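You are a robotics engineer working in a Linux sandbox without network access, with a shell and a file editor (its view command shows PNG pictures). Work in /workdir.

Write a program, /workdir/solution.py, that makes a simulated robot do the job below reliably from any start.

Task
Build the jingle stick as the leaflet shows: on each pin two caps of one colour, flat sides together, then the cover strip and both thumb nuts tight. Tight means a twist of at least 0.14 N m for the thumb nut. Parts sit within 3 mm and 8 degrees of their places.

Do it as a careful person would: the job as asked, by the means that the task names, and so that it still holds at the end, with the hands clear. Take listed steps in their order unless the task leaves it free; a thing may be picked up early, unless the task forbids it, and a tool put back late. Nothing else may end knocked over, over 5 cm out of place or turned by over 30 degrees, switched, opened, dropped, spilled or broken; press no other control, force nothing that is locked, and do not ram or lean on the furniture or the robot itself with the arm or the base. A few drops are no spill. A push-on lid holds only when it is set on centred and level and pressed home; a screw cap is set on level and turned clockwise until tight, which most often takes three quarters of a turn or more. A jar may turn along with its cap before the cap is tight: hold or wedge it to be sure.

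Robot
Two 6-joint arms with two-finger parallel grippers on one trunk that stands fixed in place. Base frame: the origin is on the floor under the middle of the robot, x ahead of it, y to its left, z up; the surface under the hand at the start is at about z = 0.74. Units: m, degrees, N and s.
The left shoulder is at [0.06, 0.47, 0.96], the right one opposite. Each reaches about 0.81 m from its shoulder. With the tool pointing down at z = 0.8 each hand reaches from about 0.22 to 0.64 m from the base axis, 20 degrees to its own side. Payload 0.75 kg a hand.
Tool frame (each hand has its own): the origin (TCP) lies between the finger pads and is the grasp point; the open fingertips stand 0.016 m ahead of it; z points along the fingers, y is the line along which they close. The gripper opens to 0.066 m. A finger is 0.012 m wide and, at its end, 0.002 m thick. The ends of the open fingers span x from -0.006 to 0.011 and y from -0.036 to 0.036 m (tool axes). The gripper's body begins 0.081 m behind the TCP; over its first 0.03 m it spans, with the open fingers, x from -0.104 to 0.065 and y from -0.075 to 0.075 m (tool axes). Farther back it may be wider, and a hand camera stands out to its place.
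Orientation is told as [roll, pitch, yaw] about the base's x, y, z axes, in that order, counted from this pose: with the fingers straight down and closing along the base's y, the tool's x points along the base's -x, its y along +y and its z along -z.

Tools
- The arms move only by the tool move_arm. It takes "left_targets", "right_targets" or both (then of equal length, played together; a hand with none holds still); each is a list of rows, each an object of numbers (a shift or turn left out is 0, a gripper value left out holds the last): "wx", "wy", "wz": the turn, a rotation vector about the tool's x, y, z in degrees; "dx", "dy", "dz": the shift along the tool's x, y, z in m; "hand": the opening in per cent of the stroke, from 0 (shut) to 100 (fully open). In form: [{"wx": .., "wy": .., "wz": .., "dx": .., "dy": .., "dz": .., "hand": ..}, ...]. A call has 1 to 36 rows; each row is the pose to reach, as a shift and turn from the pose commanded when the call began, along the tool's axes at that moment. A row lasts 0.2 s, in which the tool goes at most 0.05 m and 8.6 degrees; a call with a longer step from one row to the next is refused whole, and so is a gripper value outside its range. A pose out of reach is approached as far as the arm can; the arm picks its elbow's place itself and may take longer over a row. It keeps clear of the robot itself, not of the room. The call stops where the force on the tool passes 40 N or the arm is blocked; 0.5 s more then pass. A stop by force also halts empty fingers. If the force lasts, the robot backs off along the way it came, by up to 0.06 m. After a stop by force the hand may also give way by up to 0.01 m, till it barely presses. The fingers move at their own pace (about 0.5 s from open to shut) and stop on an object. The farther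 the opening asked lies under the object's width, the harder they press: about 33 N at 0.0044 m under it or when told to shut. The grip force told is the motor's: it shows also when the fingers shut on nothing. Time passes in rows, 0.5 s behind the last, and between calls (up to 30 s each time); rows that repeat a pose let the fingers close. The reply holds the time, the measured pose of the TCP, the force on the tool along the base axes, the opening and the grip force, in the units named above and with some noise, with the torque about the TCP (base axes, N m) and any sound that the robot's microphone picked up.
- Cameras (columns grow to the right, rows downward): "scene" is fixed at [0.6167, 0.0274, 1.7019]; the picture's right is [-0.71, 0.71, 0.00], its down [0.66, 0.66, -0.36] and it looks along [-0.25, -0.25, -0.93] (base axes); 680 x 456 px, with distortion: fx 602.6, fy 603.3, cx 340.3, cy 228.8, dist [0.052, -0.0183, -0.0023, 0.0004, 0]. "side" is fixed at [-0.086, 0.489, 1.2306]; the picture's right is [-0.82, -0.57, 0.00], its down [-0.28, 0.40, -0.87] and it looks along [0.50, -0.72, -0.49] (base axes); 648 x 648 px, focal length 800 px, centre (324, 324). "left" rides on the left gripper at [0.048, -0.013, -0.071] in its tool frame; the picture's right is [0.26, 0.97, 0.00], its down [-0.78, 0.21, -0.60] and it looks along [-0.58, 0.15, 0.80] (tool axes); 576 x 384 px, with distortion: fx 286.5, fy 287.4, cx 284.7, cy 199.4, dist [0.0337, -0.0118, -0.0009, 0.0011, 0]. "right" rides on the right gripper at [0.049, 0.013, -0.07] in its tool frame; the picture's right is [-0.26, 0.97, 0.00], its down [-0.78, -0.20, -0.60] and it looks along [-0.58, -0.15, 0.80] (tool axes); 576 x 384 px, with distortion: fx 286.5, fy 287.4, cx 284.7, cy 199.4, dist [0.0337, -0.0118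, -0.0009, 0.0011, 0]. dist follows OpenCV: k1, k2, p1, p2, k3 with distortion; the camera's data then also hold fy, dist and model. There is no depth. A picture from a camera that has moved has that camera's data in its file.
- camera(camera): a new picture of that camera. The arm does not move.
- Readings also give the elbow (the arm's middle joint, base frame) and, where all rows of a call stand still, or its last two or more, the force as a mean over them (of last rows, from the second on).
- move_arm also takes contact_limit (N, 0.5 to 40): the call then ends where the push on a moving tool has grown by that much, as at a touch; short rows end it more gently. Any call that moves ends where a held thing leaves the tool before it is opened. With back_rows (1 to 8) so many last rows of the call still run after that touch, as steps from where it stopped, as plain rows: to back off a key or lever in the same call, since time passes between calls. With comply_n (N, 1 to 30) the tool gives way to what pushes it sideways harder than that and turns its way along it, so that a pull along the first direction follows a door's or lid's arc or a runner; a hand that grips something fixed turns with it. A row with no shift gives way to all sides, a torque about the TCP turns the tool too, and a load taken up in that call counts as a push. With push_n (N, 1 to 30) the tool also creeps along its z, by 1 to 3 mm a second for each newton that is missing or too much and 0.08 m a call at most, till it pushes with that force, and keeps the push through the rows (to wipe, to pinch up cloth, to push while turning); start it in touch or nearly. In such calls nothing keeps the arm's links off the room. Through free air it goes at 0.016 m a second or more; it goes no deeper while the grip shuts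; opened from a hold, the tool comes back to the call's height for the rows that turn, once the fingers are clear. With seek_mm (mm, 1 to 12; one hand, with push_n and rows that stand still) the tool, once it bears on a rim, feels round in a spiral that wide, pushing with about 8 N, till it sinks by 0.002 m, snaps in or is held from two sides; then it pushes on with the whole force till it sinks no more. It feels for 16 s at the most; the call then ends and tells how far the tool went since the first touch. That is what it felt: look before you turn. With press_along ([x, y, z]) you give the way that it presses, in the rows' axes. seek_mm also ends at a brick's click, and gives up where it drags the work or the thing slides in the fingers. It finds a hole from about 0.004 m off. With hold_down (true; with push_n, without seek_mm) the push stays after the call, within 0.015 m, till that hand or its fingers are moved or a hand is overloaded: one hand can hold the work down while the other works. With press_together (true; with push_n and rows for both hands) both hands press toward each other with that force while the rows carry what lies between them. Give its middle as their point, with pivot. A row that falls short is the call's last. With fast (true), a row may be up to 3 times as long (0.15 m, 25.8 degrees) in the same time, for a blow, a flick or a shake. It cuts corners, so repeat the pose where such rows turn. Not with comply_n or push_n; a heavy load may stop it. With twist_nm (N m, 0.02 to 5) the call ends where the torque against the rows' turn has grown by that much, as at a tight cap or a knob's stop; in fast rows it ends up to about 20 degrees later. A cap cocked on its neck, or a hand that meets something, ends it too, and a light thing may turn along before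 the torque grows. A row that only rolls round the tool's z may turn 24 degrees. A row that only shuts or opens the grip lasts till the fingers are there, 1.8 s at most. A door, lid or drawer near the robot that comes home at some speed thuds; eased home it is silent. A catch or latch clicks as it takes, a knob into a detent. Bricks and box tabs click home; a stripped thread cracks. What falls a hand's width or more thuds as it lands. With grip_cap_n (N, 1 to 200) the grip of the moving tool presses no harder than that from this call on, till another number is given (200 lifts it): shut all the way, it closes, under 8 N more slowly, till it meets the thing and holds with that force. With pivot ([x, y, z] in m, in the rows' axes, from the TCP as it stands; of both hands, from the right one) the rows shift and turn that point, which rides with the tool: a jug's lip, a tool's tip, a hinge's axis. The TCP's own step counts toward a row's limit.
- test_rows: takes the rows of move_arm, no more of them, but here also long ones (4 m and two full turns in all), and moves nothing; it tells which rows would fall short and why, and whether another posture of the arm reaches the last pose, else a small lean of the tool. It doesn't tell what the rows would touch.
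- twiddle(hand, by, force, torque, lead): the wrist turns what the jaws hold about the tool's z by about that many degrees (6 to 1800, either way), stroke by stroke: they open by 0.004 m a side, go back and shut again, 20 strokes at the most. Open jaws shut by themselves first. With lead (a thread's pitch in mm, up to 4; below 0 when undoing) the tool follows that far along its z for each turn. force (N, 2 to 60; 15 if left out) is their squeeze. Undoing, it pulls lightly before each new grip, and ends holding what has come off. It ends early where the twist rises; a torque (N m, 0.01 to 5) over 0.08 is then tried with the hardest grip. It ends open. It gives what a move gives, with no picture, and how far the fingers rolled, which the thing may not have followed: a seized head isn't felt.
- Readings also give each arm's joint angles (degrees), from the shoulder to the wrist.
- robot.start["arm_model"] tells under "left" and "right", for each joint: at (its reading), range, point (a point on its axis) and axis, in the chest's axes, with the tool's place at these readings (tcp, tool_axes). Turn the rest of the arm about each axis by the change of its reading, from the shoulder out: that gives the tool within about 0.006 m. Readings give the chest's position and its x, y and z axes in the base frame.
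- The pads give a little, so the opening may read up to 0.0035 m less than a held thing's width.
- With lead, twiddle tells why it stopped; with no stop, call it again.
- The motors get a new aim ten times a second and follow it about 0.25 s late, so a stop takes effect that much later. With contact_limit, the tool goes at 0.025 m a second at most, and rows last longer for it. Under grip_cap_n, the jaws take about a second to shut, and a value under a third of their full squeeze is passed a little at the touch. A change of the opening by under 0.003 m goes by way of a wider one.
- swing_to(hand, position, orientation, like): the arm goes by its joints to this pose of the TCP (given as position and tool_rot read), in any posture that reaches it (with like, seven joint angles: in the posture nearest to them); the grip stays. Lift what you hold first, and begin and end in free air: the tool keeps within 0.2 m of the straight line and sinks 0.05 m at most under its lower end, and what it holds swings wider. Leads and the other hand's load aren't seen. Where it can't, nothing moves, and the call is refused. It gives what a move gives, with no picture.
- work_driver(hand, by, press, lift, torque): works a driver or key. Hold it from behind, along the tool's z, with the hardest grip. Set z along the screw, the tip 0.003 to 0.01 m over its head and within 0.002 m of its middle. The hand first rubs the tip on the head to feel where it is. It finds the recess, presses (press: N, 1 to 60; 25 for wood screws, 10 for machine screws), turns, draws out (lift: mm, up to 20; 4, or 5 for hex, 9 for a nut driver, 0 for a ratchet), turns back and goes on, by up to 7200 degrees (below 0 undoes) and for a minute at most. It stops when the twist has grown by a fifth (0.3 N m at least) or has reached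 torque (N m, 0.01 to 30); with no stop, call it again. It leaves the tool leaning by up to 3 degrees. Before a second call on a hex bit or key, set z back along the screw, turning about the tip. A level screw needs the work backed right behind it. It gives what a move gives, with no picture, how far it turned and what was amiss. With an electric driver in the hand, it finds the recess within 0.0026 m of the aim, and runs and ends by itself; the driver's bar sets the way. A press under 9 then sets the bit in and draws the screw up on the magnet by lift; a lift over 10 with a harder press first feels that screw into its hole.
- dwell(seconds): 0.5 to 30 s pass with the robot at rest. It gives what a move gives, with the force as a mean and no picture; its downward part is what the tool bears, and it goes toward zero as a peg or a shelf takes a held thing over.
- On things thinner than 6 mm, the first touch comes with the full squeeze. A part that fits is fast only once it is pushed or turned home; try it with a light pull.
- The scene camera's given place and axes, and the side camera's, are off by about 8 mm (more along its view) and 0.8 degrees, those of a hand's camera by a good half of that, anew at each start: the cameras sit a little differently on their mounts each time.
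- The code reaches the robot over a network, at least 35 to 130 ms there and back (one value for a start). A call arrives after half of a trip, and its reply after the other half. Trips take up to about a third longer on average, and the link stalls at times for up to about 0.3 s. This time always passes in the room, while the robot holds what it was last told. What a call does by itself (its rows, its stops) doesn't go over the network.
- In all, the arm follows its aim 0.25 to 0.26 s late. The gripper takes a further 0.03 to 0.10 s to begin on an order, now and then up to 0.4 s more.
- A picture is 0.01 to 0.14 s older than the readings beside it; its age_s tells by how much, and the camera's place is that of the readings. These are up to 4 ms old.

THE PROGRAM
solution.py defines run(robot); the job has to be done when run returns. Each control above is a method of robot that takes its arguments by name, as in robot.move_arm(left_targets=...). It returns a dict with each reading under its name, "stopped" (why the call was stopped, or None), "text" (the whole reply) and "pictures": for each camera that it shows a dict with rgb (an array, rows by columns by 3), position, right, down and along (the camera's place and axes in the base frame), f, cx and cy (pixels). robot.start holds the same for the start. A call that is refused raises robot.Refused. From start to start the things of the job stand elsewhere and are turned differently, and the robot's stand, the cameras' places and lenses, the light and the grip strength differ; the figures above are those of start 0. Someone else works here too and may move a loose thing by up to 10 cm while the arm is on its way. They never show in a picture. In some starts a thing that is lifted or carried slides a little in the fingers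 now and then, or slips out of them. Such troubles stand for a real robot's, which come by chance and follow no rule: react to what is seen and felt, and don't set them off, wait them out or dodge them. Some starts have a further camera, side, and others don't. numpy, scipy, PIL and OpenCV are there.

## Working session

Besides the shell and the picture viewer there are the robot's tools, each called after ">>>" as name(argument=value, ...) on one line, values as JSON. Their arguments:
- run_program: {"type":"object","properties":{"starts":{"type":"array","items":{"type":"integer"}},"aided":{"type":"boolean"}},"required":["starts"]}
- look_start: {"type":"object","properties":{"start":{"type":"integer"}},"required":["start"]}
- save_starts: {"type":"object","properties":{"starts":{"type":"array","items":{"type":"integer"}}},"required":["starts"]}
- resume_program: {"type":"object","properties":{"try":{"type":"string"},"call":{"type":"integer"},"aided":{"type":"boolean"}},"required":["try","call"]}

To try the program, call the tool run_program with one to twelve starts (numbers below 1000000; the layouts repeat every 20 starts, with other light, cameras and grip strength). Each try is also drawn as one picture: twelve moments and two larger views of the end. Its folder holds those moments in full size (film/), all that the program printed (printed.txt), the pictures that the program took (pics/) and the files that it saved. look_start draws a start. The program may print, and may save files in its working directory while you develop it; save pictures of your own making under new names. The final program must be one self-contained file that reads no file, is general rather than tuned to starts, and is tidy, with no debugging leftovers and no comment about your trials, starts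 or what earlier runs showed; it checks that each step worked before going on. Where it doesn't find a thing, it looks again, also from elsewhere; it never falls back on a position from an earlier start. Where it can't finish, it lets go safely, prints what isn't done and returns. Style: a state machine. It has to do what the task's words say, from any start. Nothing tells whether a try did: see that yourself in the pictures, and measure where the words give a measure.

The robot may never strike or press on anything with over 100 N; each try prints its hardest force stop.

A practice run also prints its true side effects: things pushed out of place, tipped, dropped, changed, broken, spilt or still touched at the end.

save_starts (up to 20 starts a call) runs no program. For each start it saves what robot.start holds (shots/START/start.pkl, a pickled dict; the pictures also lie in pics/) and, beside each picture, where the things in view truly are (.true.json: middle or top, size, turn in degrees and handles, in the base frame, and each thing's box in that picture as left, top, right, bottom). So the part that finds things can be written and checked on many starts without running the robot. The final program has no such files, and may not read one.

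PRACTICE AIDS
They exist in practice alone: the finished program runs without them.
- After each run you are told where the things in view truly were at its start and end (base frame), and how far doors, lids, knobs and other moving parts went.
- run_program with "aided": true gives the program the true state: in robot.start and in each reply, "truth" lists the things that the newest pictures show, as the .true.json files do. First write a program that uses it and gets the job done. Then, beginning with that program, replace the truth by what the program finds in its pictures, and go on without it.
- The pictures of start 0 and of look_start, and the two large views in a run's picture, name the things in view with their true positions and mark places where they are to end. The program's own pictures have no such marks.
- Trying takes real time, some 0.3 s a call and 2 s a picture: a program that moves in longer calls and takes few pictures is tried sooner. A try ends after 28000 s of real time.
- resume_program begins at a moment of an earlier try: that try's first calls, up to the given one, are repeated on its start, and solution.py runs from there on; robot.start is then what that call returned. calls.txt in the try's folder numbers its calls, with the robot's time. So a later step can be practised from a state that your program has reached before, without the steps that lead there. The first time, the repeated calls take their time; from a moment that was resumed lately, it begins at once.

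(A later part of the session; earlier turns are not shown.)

```bash
cd /workdir && ls . src dev runs && cat src/10_base.py
```

```text
.:
dev
pics
runs
shots
solution.py
src
start0
v

dev:
an1.py
an2.py
an3.py
an4.py
an5.py
an6.py
base0.py
cam.py
feat.py
feats.pkl
fing.py
job_survey.py
kin.py
mont.py
plot.py
rec.py
replay.py
t1.py

runs:
002_start1
003_start17
003_start18
003_start4
004_start18
005_start18

src:
10_base.py
20_view.py
30_arm.py
40_calib.py
import cv2
import numpy as np
from scipy import ndimage
from scipy.spatial.transform import Rotation

MM = 0.001
UP = np.array([0.0, 0.0, 1.0])
HAND_DOWN = np.diag([-1.0, 1.0, -1.0])
SIDES = ("left", "right")


# ----------------------------------------------------------------------------------------------------------------------
# Geometry and least squares
# ----------------------------------------------------------------------------------------------------------------------

def unit(v):
    v = np.asarray(v, float)
    return v / np.maximum(np.linalg.norm(v, axis=-1, keepdims=True), 1e-12)


def length(v):
    return float(np.linalg.norm(v))


def turn(vector):
    """The rotation matrix of a rotation vector (radians)."""
    return cv2.Rodrigues(np.asarray(vector, float))[0]


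def turn_of(matrix):
    return Rotation.from_matrix(matrix).as_rotvec()


def yawed(angle):
    return turn([0.0, 0.0, angle])


def heading(angle):
    return np.array([np.cos(angle), np.sin(angle), 0.0])


def wrapped(angle):
    return (angle + np.pi) % (2 * np.pi) - np.pi


def angle_between(a, b):
    return float(np.arccos(np.clip(unit(a) @ unit(b), -1, 1)))


def nearest_rotation(matrix):
    u, _, vt = np.linalg.svd(matrix)
    return u @ vt


def frame_along(axis):
    """A rotation whose z axis is the given one."""
    z = unit(axis)
    x = unit(np.cross([0.0, 1.0, 0.0] if abs(z[1]) < 0.9 else [1.0, 0.0, 0.0], z))
    return np.column_stack([x, np.cross(z, x), z])


def tool_attitude(yaw, tilt=0.0):
    """Tool axes with the fingers down, leaning by tilt so that their tips point along the heading yaw."""
    return yawed(yaw) @ turn([0.0, -tilt, 0.0]) @ HAND_DOWN


class Pose:
    """A place and the axes of a thing."""

    def __init__(self, p, R=None):
        self.p = np.array(p, float)
        self.R = np.eye(3) if R is None else np.array(R, float)

    def __matmul__(self, other):
        return Pose(self.p + self.R @ other.p, self.R @ other.R)

    def inverse(self):
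        return Pose(-self.R.T @ self.p, self.R.T)

    def at(self, local):
        return np.asarray(local, float) @ self.R.T + self.p

    def local(self, points):
        return (np.asarray(points, float) - self.p) @ self.R

    def shifted(self, shift):
        return Pose(self.p + shift, self.R)

    def nudged(self, step):
        """The pose after a shift step[:3] and a turn step[3:], both along the outer frame's axes."""
        return Pose(self.p + step[:3], turn(step[3:]) @ self.R)

    def toward(self, other, share):
        return Pose(self.p + share * (other.p - self.p), self.R @ turn(share * turn_of(self.R.T @ other.R)))

    @property
    def yaw(self):
        return float(np.arctan2(self.R[1, 0], self.R[0, 0]))

    @property
    def lean(self):
        """How far the z axis is from the vertical, whichever way up."""
        return float(np.arccos(min(1.0, abs(self.R[2, 2]))))


def solve(residuals, start, sigma, rounds=4, centre=None, outlier=2.0):
    """Robust least squares with a Gaussian prior; residuals are in units of their noise. Gives x and its covariance."""
    x = np.array(start, float)
    sigma = np.asarray(sigma, float)
    centre = np.zeros_like(x) if centre is None else centre
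    free = np.flatnonzero(sigma > 0)
    covariance = np.zeros((len(x), len(x)))
    for _ in range(rounds):
        r = residuals(x)
        jacobian = np.empty((len(r), len(free)))
        for column, k in enumerate(free):
            probe = x.copy()
            probe[k] += 1e-6
            jacobian[:, column] = (residuals(probe) - r) * 1e6 * sigma[k]
        weighted = jacobian / (1 + (r / outlier) ** 2)[:, None]
        inverse = np.linalg.inv(weighted.T @ jacobian + np.eye(len(free)))
        x[free] -= sigma[free] * (inverse @ (weighted.T @ r + (x - centre)[free] / sigma[free]))
        covariance[np.ix_(free, free)] = inverse * np.outer(sigma[free], sigma[free])
    return x, covariance


# ----------------------------------------------------------------------------------------------------------------------
# Kinematics
# ----------------------------------------------------------------------------------------------------------------------

class Chain:
    """One arm's joints, as the readings describe them."""

    def __init__(self, start, side):
        model = start["arm_model"][side]
        chest = Pose(start["chest position"], nearest_rotation(np.array(start["chest axes"], float).T))
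        self.used = [i for i, axis in enumerate(model["axis"]) if length(axis) > 0.5]
        self.zero = np.radians(model["at"])[self.used]
        self.limits = np.radians(model["range"])[self.used]
        self.points = chest.at(np.array(model["point"])[self.used])
        self.axes = unit(np.array(model["axis"])[self.used] @ chest.R.T)
        self.tool = chest @ Pose(model["tcp"], nearest_rotation(np.array(model["tool_axes"], float).T))
        self.shoulder = self.points[1]
        self.cross = np.array([np.cross(np.eye(3), axis) for axis in self.axes])

    def many(self, q):
        """Tool places, tool axes and Jacobians for an array of joint angles."""
        R = np.tile(np.eye(3), (len(q), 1, 1))
        t = np.zeros((len(q), 3))
        axes, points = [], []
        for i, K in enumerate(self.cross):
            axes.append(R @ self.axes[i])
            points.append(R @ self.points[i] + t)
            a = (q[:, i] - self.zero[i])[:, None, None]
            R = R @ (np.eye(3) + np.sin(a) * K + (1 - np.cos(a)) * (K @ K))
            t = points[-1] - R @ self.points[i]
        p = R @ self.tool.p + t
        axes, points = np.stack(axes, 1), np.stack(points, 1)
        jacobian = np.concatenate([np.cross(axes, p[:, None] - points), axes], 2).transpose(0, 2, 1)
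        return p, R @ self.tool.R, jacobian

    def pose(self, q):
        p, R, _ = self.many(q[None])
        return Pose(p[0], R[0])

    def joints(self, pose, near, model=None):
        """The joint angles next to near that give the pose, and whether it is reached."""
        q = near.copy()
        for _ in range(40):
            p, R, jacobian = (model or self.many)(q[None])
            error = np.r_[pose.p - p[0], 0.3 * turn_of(pose.R @ R[0].T)]
            if length(error) < 2e-6:
                break
            J = jacobian[0] * np.array([1, 1, 1, 0.3, 0.3, 0.3])[:, None]
            step = np.linalg.solve(J.T @ J + (1e-7 + 0.02 * error @ error) * np.eye(6), J.T @ error)
            q += step * min(1.0, 0.5 / np.abs(step).max())
        return q, length(error) < 1e-4


def read_pose(reading, side):
    R = Rotation.from_euler("xyz", reading[side + "_tool_rot"], degrees=True).as_matrix() @ HAND_DOWN
    return Pose(reading[side + "_position"], R)


class Lens:
    """A camera's projection, with distortion."""

    def __init__(self, picture):
        self.f = np.array([picture["f"], picture.get("fy", picture["f"])], float)
        self.c = np.array([picture["cx"], picture["cy"]], float)
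        self.dist = np.array(picture.get("dist", np.zeros(5)), float)

    def pixels(self, points):
        xy = np.clip(points[..., :2] / np.maximum(points[..., 2:], 1e-3), -1.7, 1.7)
        x, y = xy[..., 0], xy[..., 1]
        k1, k2, p1, p2, k3 = self.dist
        r = x * x + y * y
        gain = 1 + r * (k1 + r * (k2 + r * k3))
        bent = [x * gain + 2 * p1 * x * y + p2 * (r + 2 * x * x), y * gain + p1 * (r + 2 * y * y) + 2 * p2 * x * y]
        return np.stack(bent, -1) * self.f + self.c

    def rays(self, uv):
        uv = np.asarray(uv, float)
        K = np.array([[self.f[0], 0, self.c[0]], [0, self.f[1], self.c[1]], [0, 0, 1]])
        xy = cv2.undistortPoints(uv.reshape(-1, 1, 2), K, self.dist).reshape(uv.shape)
        return np.concatenate([xy, np.ones(uv.shape[:-1] + (1,))], -1)


def camera_pose(picture):
    axes = np.array([picture["right"], picture["down"], picture["along"]], float).T
    return Pose(picture["position"], nearest_rotation(axes))


def sample(image, uv):
    """The image's values at an array (rows by columns by 2) of pixel places."""
    uv = uv.astype(np.float32)
    return cv2.remap(image, uv[..., 0], uv[..., 1], cv2.INTER_LINEAR, borderMode=cv2.BORDER_REPLICATE)
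```

```bash
cd /workdir && cat src/20_view.py src/30_arm.py
```

```text
# ----------------------------------------------------------------------------------------------------------------------
# The things of the job (sizes in m; heights of parts from their own underside)
# ----------------------------------------------------------------------------------------------------------------------

TABLE_Z = 0.74
MAT_Z = TABLE_Z + 0.009
BOARD_HALF = np.array([0.36, 0.15])
PEDESTAL = 0.008

COLOURS = ("blue", "yellow", "green", "red")
PIN_X = dict(zip(COLOURS, (-0.06, -0.02, 0.02, 0.06)))
STUD_X = (-0.108, 0.108)
PADDLE_TOP, POST_TOP, PIN_TOP, STUD_TOP = 0.013, 0.030, 0.038, 0.045
HEAD_HALF, HANDLE_END = np.array([0.126, 0.021]), 0.240
DOT_RADIUS = 0.0075

CAP_HEIGHT, CAP_RIM, CAP_FLAT, CAP_HOLE = 0.006, 0.016, 0.013, 0.003
STRIP_HALF, STRIP_HEIGHT = np.array([0.124, 0.011]), 0.0065
NUT_RADIUS, NUT_HEIGHT, NUT_HOLE = 0.010, 0.0095, 0.003

TIP_Z = 0.016
STROKE = 0.066


# ----------------------------------------------------------------------------------------------------------------------
# Pictures
# ----------------------------------------------------------------------------------------------------------------------

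def ramp(value, low, high):
    return np.clip((value - low) / (high - low), 0, 1)


# How much a pixel looks like a material, from its log colour ratios u (red to green) and v (blue to green) beside the mat's.
MATERIALS = {
    "red": lambda u, v: ramp(u + 1.2 * np.minimum(v, 0), 0.15, 0.5),
    "green": lambda u, v: ramp(-u, 0.05, 0.35) * ramp(-v + 0.1 * u, 0.0, 0.12),
    "blue": lambda u, v: ramp(v, 0.08, 0.3) * ramp(-u, -0.1, 0.05),
    "yellow": lambda u, v: ramp(-v - 1.1 * u, 0.1, 0.45) * ramp(u, -0.1, 0.0),
    "brass": lambda u, v: ramp(-v - 1.1 * u, 0.08, 0.3) * ramp(u, -0.1, 0.0),
    "wood": lambda u, v: ramp(u - v, 0.2, 0.42) * ramp(-v - 1.1 * u, 0.3, 0.15) * ramp(u + v, 0.45, 0.3),
    "mat": lambda u, v: ramp(np.hypot(u, v), 0.11, 0.05),
}


def mat_colour(rgb):
    """The colour cast of the grey mat: the commonest near-neutral colour of middling brightness."""
    logs = np.log(cv2.GaussianBlur(rgb.astype(np.float32), (0, 0), 2.0)[::3, ::3].reshape(-1, 3) + 8)
    u, v, level = logs[:, 0] - logs[:, 1], logs[:, 2] - logs[:, 1], logs.mean(1)
    neutral = (np.abs(u + 0.04) < 0.2) & (np.abs(v + 0.06) < 0.25) & (level > np.log(60))
    if neutral.sum() < 50:
        return np.ones(3)
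    counts, us, vs = np.histogram2d(u[neutral], v[neutral], 50, [[-0.3, 0.2], [-0.35, 0.25]])
    counts = ndimage.gaussian_filter(counts, 1.2)
    peaks = (counts == ndimage.maximum_filter(counts, 7)) & (counts > 0.12 * counts.max())
    i, j = np.argwhere(peaks)[0]
    near = neutral & (np.abs(u - us[i]) < 0.035) & (np.abs(v - vs[j]) < 0.045)
    return np.exp([np.median(u[near]), 0.0, np.median(v[near])])


def finger_edges(width):
    """Points on the straight edges of both fingers, the edges' directions and a point inside each, in tool axes."""
    points, along, inside = [], [], []
    for s in (1, -1):
        y = width / 2 / MM
        for d in np.linspace(3, 26, 8):
            points.append([8.07 + 0.21 * d, s * (y + 2.27 + 0.42 * d), 16 - d])
            along.append([0.21, s * 0.42, -1])
            inside.append([4 + 0.21 * d, s * y, 16 - d])
        for x in np.linspace(0.5, 5.5, 5):
            points.append([x, s * y, 16])
            along.append([1, 0, 0])
            inside.append([x, s * (y + 3), 12])
        for d in np.linspace(3, 55, 10):
            points.append([-1.71 - 0.36 * d, s * (y + 0.1 * d), 16 - d])
            along.append([-0.36, s * 0.1, -1])
            inside.append([0.3 - 0.36 * d, s * (y + 4 + 0.1 * d), 16 - d])
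    return np.array(points) * MM, unit(along), np.array(inside) * MM


def finger_outlines(width):
    """For each finger, a polygon in tool axes that covers it as its own hand's camera sees it."""
    shape = np.array([[-30, 8, -62], [-16, 4, -24], [-1.7, 0, 16], [8.1, 0, 16], [8.1, 2.3, 16], [17.5, 21, -29],
                      [22, 33, -34], [22, 60, -36], [-10, 60, -62]]) * MM
    return [(shape + [0, width / 2, 0]) * [1, s, 1] for s in (1, -1)]


class View:
    """A picture with its colours beside the mat's, and the place it was taken from."""

    def __init__(self, picture, cast, arm=None):
        self.lens = Lens(picture)
        self.pose = camera_pose(picture)
        self.rgb = (cv2.GaussianBlur(picture["rgb"].astype(np.float32), (0, 0), 0.7) + 8) / cast.astype(np.float32)
        logs = np.log(self.rgb)
        self.u, self.v = logs[..., 0] - logs[..., 1], logs[..., 2] - logs[..., 1]
        self.bright = self.rgb.mean(-1)
        self.scores = {}
        self.free = np.ones(self.u.shape, np.float32)
        self.arm = arm
        if arm:
            self.q = arm.chain.joints(self.pose @ arm.nominal_mount.inverse(), arm.q)[0]
            self.width = arm.width
            self.refresh()

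    def refresh(self):
        """Takes over the arm's newest calibration."""
        self.tool = self.arm.true_pose(self.q)
        self.pose = self.tool @ self.arm.mount
        self.free[:] = 1
        for outline in finger_outlines(self.width):
            dense = np.concatenate([np.linspace(a, b, 6) for a, b in zip(outline, np.roll(outline, -1, 0))])
            polygon = np.round(self.pixels(self.tool.at(dense))).astype(np.int32)
            cv2.fillPoly(self.free, [polygon], 0)
        self.free[[0, 1, -2, -1]] = 0
        self.free[:, [0, 1, -2, -1]] = 0

    def score(self, material):
        if material not in self.scores:
            lit = ramp(self.bright, 16, 26)
            self.scores[material] = (MATERIALS[material](self.u, self.v) * lit).astype(np.float32)
        return self.scores[material]

    def pixels(self, points):
        return self.lens.pixels(self.pose.local(points))

    def on_level(self, uv, z):
        rays = self.lens.rays(uv) @ self.pose.R.T
        return self.pose.p + rays * ((z - self.pose.p[2]) / np.minimum(rays[..., 2:], -1e-3))

    def scale(self, point):
        """Pixels per metre at a point."""
        return self.lens.f[0] / max(self.pose.local(point)[2], 0.01)

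    def sees(self, points):
        points = np.atleast_2d(points)
        return (sample(self.free, self.pixels(points)[None])[0] > 0.99) & (self.pose.local(points)[:, 2] > 0.03)

    def normals(self, points, along, inside):
        """Where outline points fall in the picture, and the outline's outward direction there."""
        uv = self.pixels(points)
        tangent = unit(self.pixels(points + 1e-4 * along) - uv)
        normal = tangent[:, ::-1] * [1, -1]
        return uv, normal * np.where(((uv - self.pixels(inside)) * normal).sum(1) < 0, -1, 1)[:, None]

    def edges(self, uv, normal, score, reach, masked=True, least=0.35):
        """How far along each normal the score falls off, and whether it clearly does so."""
        t = np.arange(-np.ceil(reach) - 4, np.ceil(reach) + 4.1, 0.5)
        places = uv[:, None] + normal[:, None] * t[:, None]
        profile, colours = sample(score, places), sample(self.rgb, places)
        rows = np.arange(len(uv))[:, None]
        fall = profile[:, 4:-12] - profile[:, 12:-4]
        k = (fall * (1 - 0.4 * (t[8:-8] / (reach + 0.5)) ** 2)).argmax(1)[:, None] + 8
        found = fall[rows, k - 8][:, 0] > least
        window = colours[rows, k + np.arange(-6, 7)]
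        change, beyond = window[:, :3].mean(1) - window[:, -3:].mean(1), unit(window[:, -3:].mean(1))
        change -= 0.7 * (change * beyond).sum(1, keepdims=True) * beyond
        slope = np.maximum(((window[:, :-2] - window[:, 2:]) * change[:, None]).sum(2), 0)
        weight = np.maximum(slope - 0.5 * slope.max(1, keepdims=True), 0) + 1e-9
        offset = t[k[:, 0]] + weight @ np.arange(-2.5, 2.6, 0.5) / weight.sum(1)
        if masked:
            found &= sample(self.free, places)[rows, k + np.array([-4, 0, 6])].min(1) > 0.99
        return offset, found

    def blobs(self, material, level=0.5):
        """Patches of a material: outline, outlines of their holes."""
        mask = (self.score(material) > level).astype(np.uint8)
        mask = cv2.morphologyEx(mask, cv2.MORPH_OPEN, np.ones((2, 2), np.uint8), anchor=(0, 0))
        mask = np.roll(mask, (1, 1), (0, 1))
        outlines, tree = cv2.findContours(mask, cv2.RETR_CCOMP, cv2.CHAIN_APPROX_NONE)
        for i, outline in enumerate(outlines):
            if tree[0, i, 3] < 0 and len(outline) >= 12:
                yield outline, [hole for j, hole in enumerate(outlines) if tree[0, j, 3] == i]

    def around(self, outline, image, gap=4.0):
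        """The image's values on a ring just outside an outline."""
        points = outline[:, 0].astype(float)
        return sample(image, (points + gap * unit(points - points.mean(0)))[None])[0]


# ----------------------------------------------------------------------------------------------------------------------
# The arms
# ----------------------------------------------------------------------------------------------------------------------

class Setback(Exception):
    """A step did not work; the state machine looks again and decides how to go on."""


class Arm:
    """One arm: where it truly is, and moves that allow for the friction of its joints."""

    # Spread of the calibration: joint offsets, sag under the arm's weight, shift of the base, camera mount.
    SPREAD = np.r_[0.02, 0.015, 0.015, 0.05, 0.05, 0.05, 0, 0.02, 0.02, 0.02, 0.03, 0, [0.006] * 3,
                   [0.005] * 3, [0.005] * 3]
    BAND = np.radians([0.27, 0.8, 0.5, 0.1, 0.15, 0.15])
    LEAST_ELBOW = np.radians(36)

    def __init__(self, robot, side):
        self.robot, self.side = robot, side
        self.sign = 1 if side == "left" else -1
        self.chain = Chain(robot.start, side)
        picture = robot.start["pictures"][side]
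        self.nominal_mount = read_pose(robot.start, side).inverse() @ camera_pose(picture)
        self.cast = mat_colour(picture["rgb"])
        self.calibration = np.zeros(len(self.SPREAD))
        self.q = self.chain.zero.copy()
        self.take(robot.start)
        self.aim = self.q.copy()
        self.bias = np.zeros(6)
        self.band = self.BAND.copy()
        self.way = np.zeros(6)

    def take(self, reply):
        near = np.radians(reply[self.side + "_joint angles"])[self.chain.used]
        self.q = self.chain.joints(read_pose(reply, self.side), near)[0]
        self.width = reply[self.side + "_grip_width"]
        self.force = np.array(reply[self.side + "_contact_force"], float)
        self.torque = np.array(reply[self.side + "_ft_torque"], float)

    # Where the hand truly is

    def true_many(self, q, calibration=None):
        c = self.calibration if calibration is None else calibration
        lever = self.chain.many(q)[2][:, 2]
        p, R, jacobian = self.chain.many(q + c[:6] + c[6:12] * lever)
        return p + c[12:15], R, jacobian

    def true_pose(self, q):
        p, R, _ = self.true_many(q[None])
        return Pose(p[0], R[0])

    @property
    def tool(self):
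        return self.true_pose(self.q)

    @property
    def mount(self):
        return self.nominal_mount.nudged(self.calibration[15:])

    def bearing(self, point):
        """The heading from the shoulder to a point."""
        return float(np.arctan2(*(point - self.chain.shoulder)[1::-1]))

    def posture(self, pose):
        """Joint angles, elbow up, that truly give the pose with room to spare; None if there are none."""
        wrist = pose.at([0, 0, -0.2]) - self.chain.shoulder
        if not 0.2 < length(wrist) < 0.602:
            return None
        bearing = self.bearing(pose.at([0, 0, -0.2]))
        guess = np.radians([0.0, 25.0, 75.0, 0.0, 80.0, 0.0])
        guess[0] = bearing * np.sign(self.chain.axes[0, 2])
        spin = wrapped(np.arctan2(-pose.R[0, 1], pose.R[1, 1]) - bearing)
        guess[5] = spin * np.sign(self.chain.axes[5, 2])
        q, reached = self.chain.joints(pose, guess, self.true_many)
        low, high = self.chain.limits.T + np.radians([[4], [-4]])
        fits = (q > low).all() and (q < high).all() and q[2] > self.LEAST_ELBOW and q[4] > np.radians(15)
        return q if reached and fits else None

    # Moving

    def aim_for(self, q, goal, aim):
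        """The command that takes joints resting at q to goal: beyond the goal by the friction's dead band."""
        moving = np.abs(goal - q) > np.radians([0.02, 0.02, 0.03, 0.06, 0.05, 0.08])
        way = np.where(moving, np.sign(goal - q), 0)
        return np.where(moving, goal + self.bias + way * self.band, aim), way

    def follow(self, path, grip=None, learn=True, **options):
        """Takes the joints through a list of angles, one row each."""
        reply = None
        for first in range(0, len(path), 34):
            start = self.chain.pose(self.aim)
            q, aim, way, rows, last = self.q, self.aim, np.zeros(6), [], start
            for goal in path[first:first + 34]:
                aim, step = self.aim_for(q, goal, aim)
                q, way = np.where(step != 0, goal, q), np.where(step != 0, step, way)
                pose = self.chain.pose(aim)
                parts = int(max(length(pose.p - last.p) / 0.048, length(turn_of(last.R.T @ pose.R)) / 0.147)) + 1
                rows += [self.row(start, last.toward(pose, (k + 1) / parts), grip) for k in range(parts)]
                last = pose
            if len(rows) > 36:
                half = first + 17
                self.follow(path[first:half], grip, learn, **options)
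                return self.follow(path[half:], grip, learn, **options)
            reply = self.send(rows, **options)
            if reply["stopped"]:
                self.reset_aim()
                break
            self.aim = aim
            if learn:
                self.learn(way)
        return reply

    def learn(self, way):
        """Corrects the friction model by where the joints that were driven came to rest."""
        miss = np.clip(self.aim - self.q - self.bias - way * self.band, -0.02, 0.02) * np.abs(way)
        reversed_ = way * self.way < 0
        self.band = np.clip(self.band + 0.12 * reversed_ * way * miss, 0.4 * self.BAND, 1.8 * self.BAND)
        self.bias += 0.8 * miss
        self.way = np.where(way != 0, way, self.way)

    def reset_aim(self):
        self.aim = self.q + self.bias
        self.way = np.zeros(6)

    @staticmethod
    def row(start, pose, grip):
        step = start.inverse() @ pose
        row = dict(zip(("dx", "dy", "dz", "wx", "wy", "wz"), np.r_[step.p, np.degrees(turn_of(step.R))].tolist()))
        if grip is not None:
            row["hand"] = float(np.clip(100 * grip / STROKE, 0, 100))
        return row

    def send(self, rows, **options):
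        reply = self.robot.move_arm(**{self.side + "_targets": rows}, **options)
        self.take(reply)
        return reply

    def line_path(self, pose, step):
        start, q, path = self.tool, self.q, []
        rows = int(max(length(pose.p - start.p) / step, length(turn_of(start.R.T @ pose.R)) / min(12 * step, 0.11))) + 1
        for k in range(rows):
            q, reached = self.chain.joints(start.toward(pose, (k + 1) / rows), q, self.true_many)
            if not reached:
                raise Setback("a move is out of reach")
            path.append(q)
        return path

    def line(self, pose, step=0.01, **options):
        """Goes straight to a true pose, by step metres a row."""
        return self.follow(self.line_path(pose, step), **options)

    def settle(self, pose, within=0.5 * MM, height=1.0 * MM, angle=0.012, tries=6):
        """Creeps up on a true pose until it is met, and tells whether it is."""
        for attempt in range(tries + 1):
            now = self.tool
            miss = pose.p - now.p
            if length(miss[:2]) < within and abs(miss[2]) < height and length(turn_of(pose.R @ now.R.T)) < angle:
                return True
            if attempt < tries:
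                self.line(pose, 0.004)
        return False

    def swing_path(self, start, goal):
        """A path by the joints, in steps that a row can take."""
        p, R, _ = self.chain.many(np.linspace(start, goal, 13))
        shift = np.linalg.norm(np.diff(p, axis=0), axis=1).max() * 12
        spin = max(length(turn_of(a.T @ b)) for a, b in zip(R, R[1:])) * 12
        return list(np.linspace(start, goal, int(max(shift / 0.036, spin / 0.12)) + 2)[1:])

    def travel(self, pose, floor, grip=None):
        """Goes to a true pose by way of the free air above the height floor."""
        goal = self.posture(pose)
        if goal is None:
            raise Setback("a place is out of reach")
        here = self.tool
        near = length((pose.p - here.p)[:2]) < 0.015 and length(turn_of(here.R.T @ pose.R)) < 0.15
        if near:
            return self.line(pose, 0.015, grip=grip)
        up, down = self.riser(here, self.q, floor), self.riser(pose, goal, floor)
        path = up[1:] + self.swing_path(up[-1], down[-1]) + down[-2::-1]
        reply = self.follow(path, grip=grip)
        if reply["stopped"]:
            raise Setback("the arm was stopped on its way: " + str(reply["stopped"]))
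        return reply

    def riser(self, pose, q, floor):
        """The joint angles on the way straight up from a pose to the height floor."""
        path = [q]
        rows = int(np.ceil(max(floor - pose.p[2], 0) / 0.02))
        for k in range(rows):
            q, reached = self.chain.joints(pose.shifted(UP * (floor - pose.p[2]) * (k + 1) / rows), q, self.true_many)
            if not reached:
                break
            path.append(q)
        return path

    def grip(self, width, **options):
        """Opens or shuts the fingers with the arm at rest."""
        return self.send([self.row(Pose(np.zeros(3)), Pose(np.zeros(3)), width)], **options)

    # Looking

    def look(self):
        return View(self.robot.camera(camera=self.side)["pictures"][self.side], self.cast, self)

    def look_pose(self, target, yaw, tilt, distance):
        """The tool pose from which a point shows in the free part of the picture, ahead of the fingertips."""
        R = tool_attitude(yaw, tilt)
        spot = self.mount.p + distance * unit([-0.3, 0.05 * self.sign, 1.0])
        return Pose(target - R @ spot, R)

    def park(self):
        place = self.chain.shoulder + [0.29, 0.0, 0.0]
        place[1:] = 0.5 * self.sign, TABLE_Z + 0.27
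        if length(self.tool.p - place) > 0.03:
            self.travel(Pose(place, HAND_DOWN), TABLE_Z + 0.16)
```

```bash
cd /workdir && cat src/40_calib.py dev/job_survey.py dev/rec.py dev/replay.py dev/mont.py
```

```text
# ----------------------------------------------------------------------------------------------------------------------
# Calibration: the readings are off by degrees, so each arm is measured against marks that its camera sees
# ----------------------------------------------------------------------------------------------------------------------

def strength(view, colour):
    """How strongly coloured the pixels are; it dips where a cap has its hole."""
    return {"red": view.u, "green": -view.u, "blue": view.v - view.u, "yellow": view.u - view.v}[colour]


def footprint(view, outline, z):
    """Middle, length and breadth of an outline laid onto the level z."""
    points = view.on_level(cv2.convexHull(outline)[:, 0], z)
    middle, sides, _ = cv2.minAreaRect((points[:, :2] / MM).astype(np.float32))
    return np.r_[np.array(middle) * MM, z], max(sides) * MM, min(sides) * MM


def on_work_surface(view, outline):
    """Whether a patch lies amid mat or wood, unlike the prints on the leaflet."""
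    ground = np.maximum(view.score("mat") * (view.u < 0.045), view.score("wood"))
    return all(view.around(outline, ground, gap).mean() > 0.4 for gap in (4.0, 8.0))


def hole_in(view, colour, outline, radius):
    """The pixel place of the round pale spot of that radius (pixels) near the middle of a patch, or None."""
    x, y, w, h = cv2.boundingRect(outline)
    patch = strength(view, colour)[y:y + h, x:x + w]
    dip = cv2.GaussianBlur(patch, (0, 0), 1.3 * radius) - cv2.GaussianBlur(patch, (0, 0), 0.55 * radius)
    rows, columns = np.mgrid[:h, :w]
    dip[np.hypot(columns / w - 0.5, rows / h - 0.5) > 0.22] = 0
    row, column = np.unravel_index(dip.argmax(), dip.shape)
    distance = np.hypot(columns - column, rows - row)
    ring = (distance > 1.6 * radius) & (distance < 2.2 * radius)
    if dip.max() < 0.04 or ring.sum() < 8:
        return None
    paleness = np.exp(-patch)
    low, high = np.median(paleness[ring]), paleness[row, column]
    weight = ramp(paleness, low + 0.35 * (high - low), low + 0.65 * (high - low) + 1e-6) * (distance < 2 * radius)
    if weight[ring].mean() > 0.04 or not 0.35 < weight.sum() / (np.pi * radius ** 2) < 1.7:
        return None
    return np.array([x, y]) + np.array([(weight * columns).sum(), (weight * rows).sum()]) / weight.sum()


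def dot_centre(outline):
    """The middle of a round dot whose outline the pin may notch, or None."""
    hull = cv2.convexHull(outline)
    depth = np.array([cv2.pointPolygonTest(hull, (float(x), float(y)), True) for x, y in outline[:, 0]])
    smooth = outline[depth < 0.8]
    if len(smooth) < max(12, 0.45 * len(outline)):
        return None
    centre, axes, _ = cv2.fitEllipse(smooth)
    return np.array(centre) if abs(cv2.contourArea(hull) / (np.pi * axes[0] * axes[1] / 4) - 1) < 0.08 else None


def strip_holes(view):
    """The pixel places of small dark spots in wood."""
    level = np.log(view.bright)
    filled = cv2.morphologyEx(level, cv2.MORPH_CLOSE, cv2.getStructuringElement(cv2.MORPH_ELLIPSE, (23, 23)))
    darkness = (filled - level) * view.free
    labels, _ = ndimage.label(darkness > 0.4)
    for index, box in enumerate(ndimage.find_objects(labels)):
        rows, columns = (slice(max(s.start - 2, 0), s.stop + 2) for s in box)
        part = labels[rows, columns] == index + 1
        if not 6 <= part.sum() <= 450:
            continue
        shade = 1 - np.exp(-darkness[rows, columns]) * 1.0
        weight = ramp(shade, 0.4 * shade[part].max(), 0.65 * shade[part].max()) * ndimage.binary_dilation(part)
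        y, x = ndimage.center_of_mass(weight)
        uv = np.array([columns.start + x, rows.start + y])
        radius = np.sqrt(weight.sum() / np.pi)
        if max(part.shape) - 4 > 3.2 * radius + 1:
            continue
        ring = (uv + (1.4 * radius + 2.5) * np.array([heading(a)[:2] for a in np.arange(0, 6.2, 0.4)]))[None]
        u, v = sample(view.u, ring), sample(view.v, ring)
        if sample(view.free, ring).min() > 0.99 and u.min() > 0.08 and u.max() < 0.6 and (u + v).min() > -0.06:
            yield uv, radius


def find_marks(view):
    """Well defined points in a picture: (kind, pixel place, likely height, its spread)."""
    marks = []
    cap_z, dot_z, strip_z = MAT_Z + PEDESTAL + CAP_HEIGHT / 2, MAT_Z + PADDLE_TOP, MAT_Z + PEDESTAL + STRIP_HEIGHT
    for colour in COLOURS:
        for outline, _ in view.blobs(colour):
            middle, long, broad = footprint(view, outline, cap_z)
            if length(middle - view.pose.p) > 0.5 or view.around(outline, view.free, 2.0).min() < 0.99:
                continue
            if 0.026 < broad and long < 0.046 and on_work_surface(view, outline):
                uv = hole_in(view, colour, outline, CAP_HOLE * view.scale(middle))
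                if uv is not None:
                    marks.append((colour + " cap", uv, cap_z, 0.003))
            elif 0.0115 < broad and long < 0.0195 and view.around(outline, view.score("wood")).mean() > 0.6:
                uv = dot_centre(outline)
                if uv is not None:
                    marks.append((colour + " dot", uv, dot_z, 0.0002))
    for uv, radius in strip_holes(view):
        point = view.on_level(uv, strip_z)
        if length(point - view.pose.p) < 0.4 and 0.0015 < radius / view.scale(point) < 0.0045:
            marks.append(("strip hole", uv, strip_z, 0.0003))
    return marks


def finger_sightings(arm, views):
    """Edge points of the open fingers, which stand still in all of a hand's pictures, and their normals."""
    view = views[-1]
    darkness = -np.mean([v.bright for v in views], axis=0)
    darkness = ramp(darkness, -85, -50) + darkness / 150
    points, along, inside = finger_edges(view.width)
    offset, eye = arm.calibration[15:].copy(), view.pose
    for reach in (30, 20, 10, 5, 3):
        view.pose = arm.nominal_mount.nudged(offset)
        uv, normal = view.normals(points, along, inside)
        t = np.arange(-reach, reach + 0.1, 0.5)
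        profile = sample(darkness.astype(np.float32), uv[:, None] + normal[:, None] * t[:, None])
        if reach <= 5:
            profile = sample(-np.mean([v.bright for v in views], axis=0) / 60, uv[:, None] + normal[:, None] * t[:, None])
        fall = profile[:, :-2] - profile[:, 2:]
        near = np.abs(t[1:-1] - t[1:-1][fall.argmax(1)][:, None]) < 2
        weight = np.maximum(fall - 0.5 * fall.max(1, keepdims=True), 0) * near + 1e-9
        edge = uv + normal * (weight @ t[1:-1] / weight.sum(1))[:, None]
        good = (fall.max(1) > 0.08) & (edge > 3).all(1) & (edge < np.array(darkness.shape[::-1]) - 4).all(1)

        def residuals(x):
            seen = view.lens.pixels(arm.nominal_mount.nudged(x).local(points))
            return ((seen - edge) * normal).sum(1)[good] / max(0.5, reach / 6)

        offset = solve(residuals, offset, arm.SPREAD[15:])[0]
    view.pose = eye
    arm.calibration[15:] = offset
    return points[good], edge[good], normal[good]


def gather_marks(views, tolerance):
    """Groups the sightings of one and the same mark: (place, height, spread, [(view, pixel place)])."""
    groups = []
    for view in views:
        for kind, uv, z, spread in view.marks:
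            if kind == "strip hole" and tolerance > 0.015:
                continue
            point = view.on_level(uv, z)
            same = [g for g in groups if g["kind"] == kind and length(np.median(g["points"], 0) - point) < tolerance]
            if not same:
                same = [dict(kind=kind, z=z, spread=spread, points=[], seen=[])]
                groups += same
            same[0]["points"].append(point)
            same[0]["seen"].append((view, uv))
    return [g for g in groups if len({id(view) for view, _ in g["seen"]}) >= 2]


def calibrate(arms, views):
    """Adjusts the arms' calibrations and the marks' places together. Gives the marks and each arm's misses (pixels)."""
    arms = [arm for arm in arms if any(view.arm is arm for view in views)]
    own = [[view for view in views if view.arm is arm] for arm in arms]
    fingers = [finger_sightings(arm, mine) for arm, mine in zip(arms, own)]
    size, groups, misses = len(Arm.SPREAD), [], {}
    for tolerance, noise in ((0.07, 6.0), (0.03, 1.5), (0.008, 0.5)):
        for view in views:
            view.refresh()
            view.marks = view.marks if tolerance == 0.03 else find_marks(view)
        groups = gather_marks(views, tolerance)
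        if not groups:
            break
        places = np.array([np.r_[np.median(g["points"], 0)[:2], g["z"]] for g in groups])
        seen = [[(mine.index(view), k, *uv) for k, g in enumerate(groups) for view, uv in g["seen"] if view in mine]
                for mine in own]
        seen = [np.array(rows, float).reshape(-1, 4) for rows in seen]
        cameras = {}

        def pixel_misses(x, n):
            arm, c, rows = arms[n], x[n * size:(n + 1) * size], seen[n]
            key = n, c.tobytes()
            if key not in cameras:
                p, R, _ = arm.true_many(np.array([view.q for view in own[n]]), c)
                mount = arm.nominal_mount.nudged(c[15:])
                points, edge, normal = fingers[n]
                beside = ((own[n][0].lens.pixels(mount.local(points)) - edge) * normal).sum(1)
                cameras[key] = p + R @ mount.p, R @ mount.R, beside
            p, R, beside = cameras[key]
            index = rows[:, 0].astype(int)
            points = x[len(arms) * size:].reshape(-1, 3)[rows[:, 1].astype(int)]
            return own[n][0].lens.pixels(np.einsum("nij,ni->nj", R[index], points - p[index])) - rows[:, 2:], beside

        def residuals(x):
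            parts = [pixel_misses(x, n) for n in range(len(arms))]
            return np.concatenate([np.r_[marks.ravel() / noise, beside / 0.8] for marks, beside in parts])

        start = np.concatenate([arm.calibration for arm in arms] + [places.ravel()])
        centre = np.r_[np.zeros(len(arms) * size), places.ravel()]
        sigma = np.concatenate([Arm.SPREAD] * len(arms) + [[0.05, 0.05, g["spread"]] for g in groups])
        x = solve(residuals, start, sigma, 5, centre)[0]
        for n, arm in enumerate(arms):
            arm.calibration = x[n * size:(n + 1) * size].copy()
            misses[arm.side] = np.linalg.norm(pixel_misses(x, n)[0], axis=1)
        for g, place in zip(groups, x[len(arms) * size:].reshape(-1, 3)):
            g["place"] = place
    for view in views:
        view.refresh()
    return groups, misses


LOOKS = [(0, -12, 0.32), (55, -12, 0.24), (-60, -10, 0.22), (0, 18, 0.19), (100, 0, 0.19), (-100, 0, 0.19), (20, 0, 0.17), (-25, -20, 0.19)]
def run(robot):
    arms = [Arm(robot, s) for s in SIDES]
    for a in arms: a.park()
    robot.camera(camera='scene')
    views = []
    for a in arms:
        for target, tilt in (([0.32, 0.3 * a.sign, MAT_Z], -12), ([0.5, 0.3 * a.sign, MAT_Z], 5), ([0.32, 0.02 * a.sign, MAT_Z], -5), ([0.5, 0.0, MAT_Z], 10)):
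            a.travel(a.look_pose(np.array(target), 0.0, np.radians(tilt), 0.36), 0.95); views.append(a.look())
        a.park()
    groups, misses = calibrate(arms, views)
    note([(g['kind'], np.round(g['place'], 3)) for g in groups], {k: (len(m), np.median(m)) for k, m in misses.items()})
    for a in arms:
        P = np.array([g['place'] for g in groups]); d = np.linalg.norm(P - a.chain.shoulder, axis=1)
        order = np.argsort(d); targets = [P[order[:4]].mean(0), P[order[4:10]].mean(0)]
        for k, (spin, tilt, dist) in enumerate(LOOKS):
            for t in (targets[k % 2], targets[0]):
                pose = a.look_pose(t, a.bearing(t) + a.sign * np.radians(spin), np.radians(tilt), dist)
                if a.posture(pose) is not None:
                    a.travel(pose, 0.88); views.append(a.look()); break
        groups, misses = calibrate(arms, views)
        note([(g['kind'], np.round(g['place'], 4)) for g in groups], {k: (len(m), np.median(m)) for k, m in misses.items()})
        rng = np.random.default_rng(0)
        for k in range(4):
            t = targets[0] * [1, 1, 0] + [0, 0, 0.83] + rng.normal(0, 0.02, 3) * [1, 1, 0]
            pose = Pose(t, tool_attitude(a.bearing(t) + rng.normal(0, 0.6)))
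            a.travel(pose, 0.87); e = [a.tool.p - pose.p]
            for j in range(4):
                a.line(pose, 0.004); e.append(a.tool.p - pose.p)
            pose = pose.shifted([0, 0, -0.015]); a.line(pose, 0.003); e.append(a.tool.p - pose.p)
            note(a.side, ' | '.join(' '.join('%.1f' % (1000 * x) for x in v) for v in e), np.degrees(a.band), np.degrees(turn_of(a.tool.R @ pose.R.T)))
            a.look()
        a.park()


# ---- dev recorder
import pickle as _pickle, time as _time, traceback as _tb
_real_run = run
class _Rec:
    def __init__(s, robot):
        s._r = robot; s.start = robot.start; s.Refused = robot.Refused; s.log = []
    def __getattr__(s, name):
        def call(**k):
            try:
                r = getattr(s._r, name)(**k)
            except s.Refused as e:
                s.log.append((name, k, {'refused': str(e)})); raise
            c = dict(r); c['pictures'] = {n: {a: b for a, b in p.items() if a != 'rgb'} for n, p in r.get('pictures', {}).items()}
            s.log.append((name, k, c)); return r
        return call
def run(robot):
    rec = _Rec(robot)
    try:
        _real_run(rec)
    finally:
        st = dict(robot.start); st['pictures'] = {n: {a: b for a, b in p.items() if a != 'rgb'} for n, p in st.get('pictures', {}).items()}
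        _pickle.dump((st, rec.log), open('log.pkl', 'wb'))
        open('trace.txt', 'w').write('\n'.join(_TRACE))
_TRACE = []
def note(*a):
    _TRACE.append(' '.join(str(np.round(x, 4) if isinstance(x, (np.ndarray, float)) else x) for x in a))
import pickle,glob,os,sys
import numpy as np, cv2
np.set_printoptions(precision=2,suppress=True,linewidth=200)
class End(BaseException): pass
class Fake:
    class Refused(Exception): pass
    def __init__(s,run):
        s.run=run; s.start,s.log=pickle.load(open(run+'/log.pkl','rb')); s.i=0
        s.files={}
        for f in sorted(glob.glob(run+'/pics/*.png'),key=lambda f:int(os.path.basename(f).split('_')[0])):
            n,c=os.path.basename(f)[:-4].split('_'); s.files.setdefault(c,[]).append(f)
        cnt={c:0 for c in s.files}
        for r in [s.start]+[l[2] for l in s.log]:
            for c,p in r.get('pictures',{}).items():
                p['file']=s.files[c][cnt[c]] if cnt[c]<len(s.files[c]) else None; cnt[c]+=1
        s.load(s.start)
    def load(s,r):
        r=r if r is s.start else dict(r,pictures={c:dict(p) for c,p in r.get('pictures',{}).items()})
        for c,p in r.get('pictures',{}).items(): p['rgb']=cv2.imread(p['file'])[...,::-1].copy(); s.last_file=p['file']
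        return r
    def __getattr__(s,name):
        def call(**k):
            if s.i>=len(s.log): raise End('log ends')
            n,kk,r=s.log[s.i]
            if n!=name or kk.get('camera')!=k.get('camera') or [a for a in kk if 'targets' in a]!=[a for a in k if 'targets' in a]: raise End(f'diverges at {s.i}: logged {n} {list(kk)} now {name} {list(k)}')
            s.i+=1
            if 'refused' in r: raise s.Refused(r['refused'])
            return s.load(r)
        return call
def lib(upto='9'):
    g={'note':lambda *a:None}
    src=''.join(open(f).read() for f in sorted(glob.glob('/workdir/src/*.py')) if os.path.basename(f)[0]<=upto)
    open('/tmp/lib.py','w').write(src); exec(compile(src,'/tmp/lib.py','exec'),g); return g
import sys
from PIL import Image, ImageDraw
def mont(files,out,cols=3,scale=1.0,crop=None):
    ims=[Image.open(f).convert('RGB') for f in files]
    if crop: ims=[i.crop(crop) for i in ims]
    ims=[i.resize((int(i.width*scale),int(i.height*scale)),Image.LANCZOS) for i in ims]
    w=max(i.width for i in ims); h=max(i.height for i in ims)
    W=Image.new('RGB',(w*min(cols,len(ims)),h*((len(ims)+cols-1)//cols)))
    for j,i in enumerate(ims):
        ImageDraw.Draw(i).text((3,3),files[j].split('/')[-1],fill=(255,0,255))
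        W.paste(i,((j%cols)*w,(j//cols)*h))
    W.save(out)
if __name__=='__main__':
    out=sys.argv[1]; cols=int(sys.argv[2]); scale=float(sys.argv[3]); fs=sys.argv[4:]; crop=None
    if fs[0].startswith('crop='): crop=tuple(map(int,fs[0][5:].split(','))); fs=fs[1:]
    mont(fs,out,cols,scale,crop)
```

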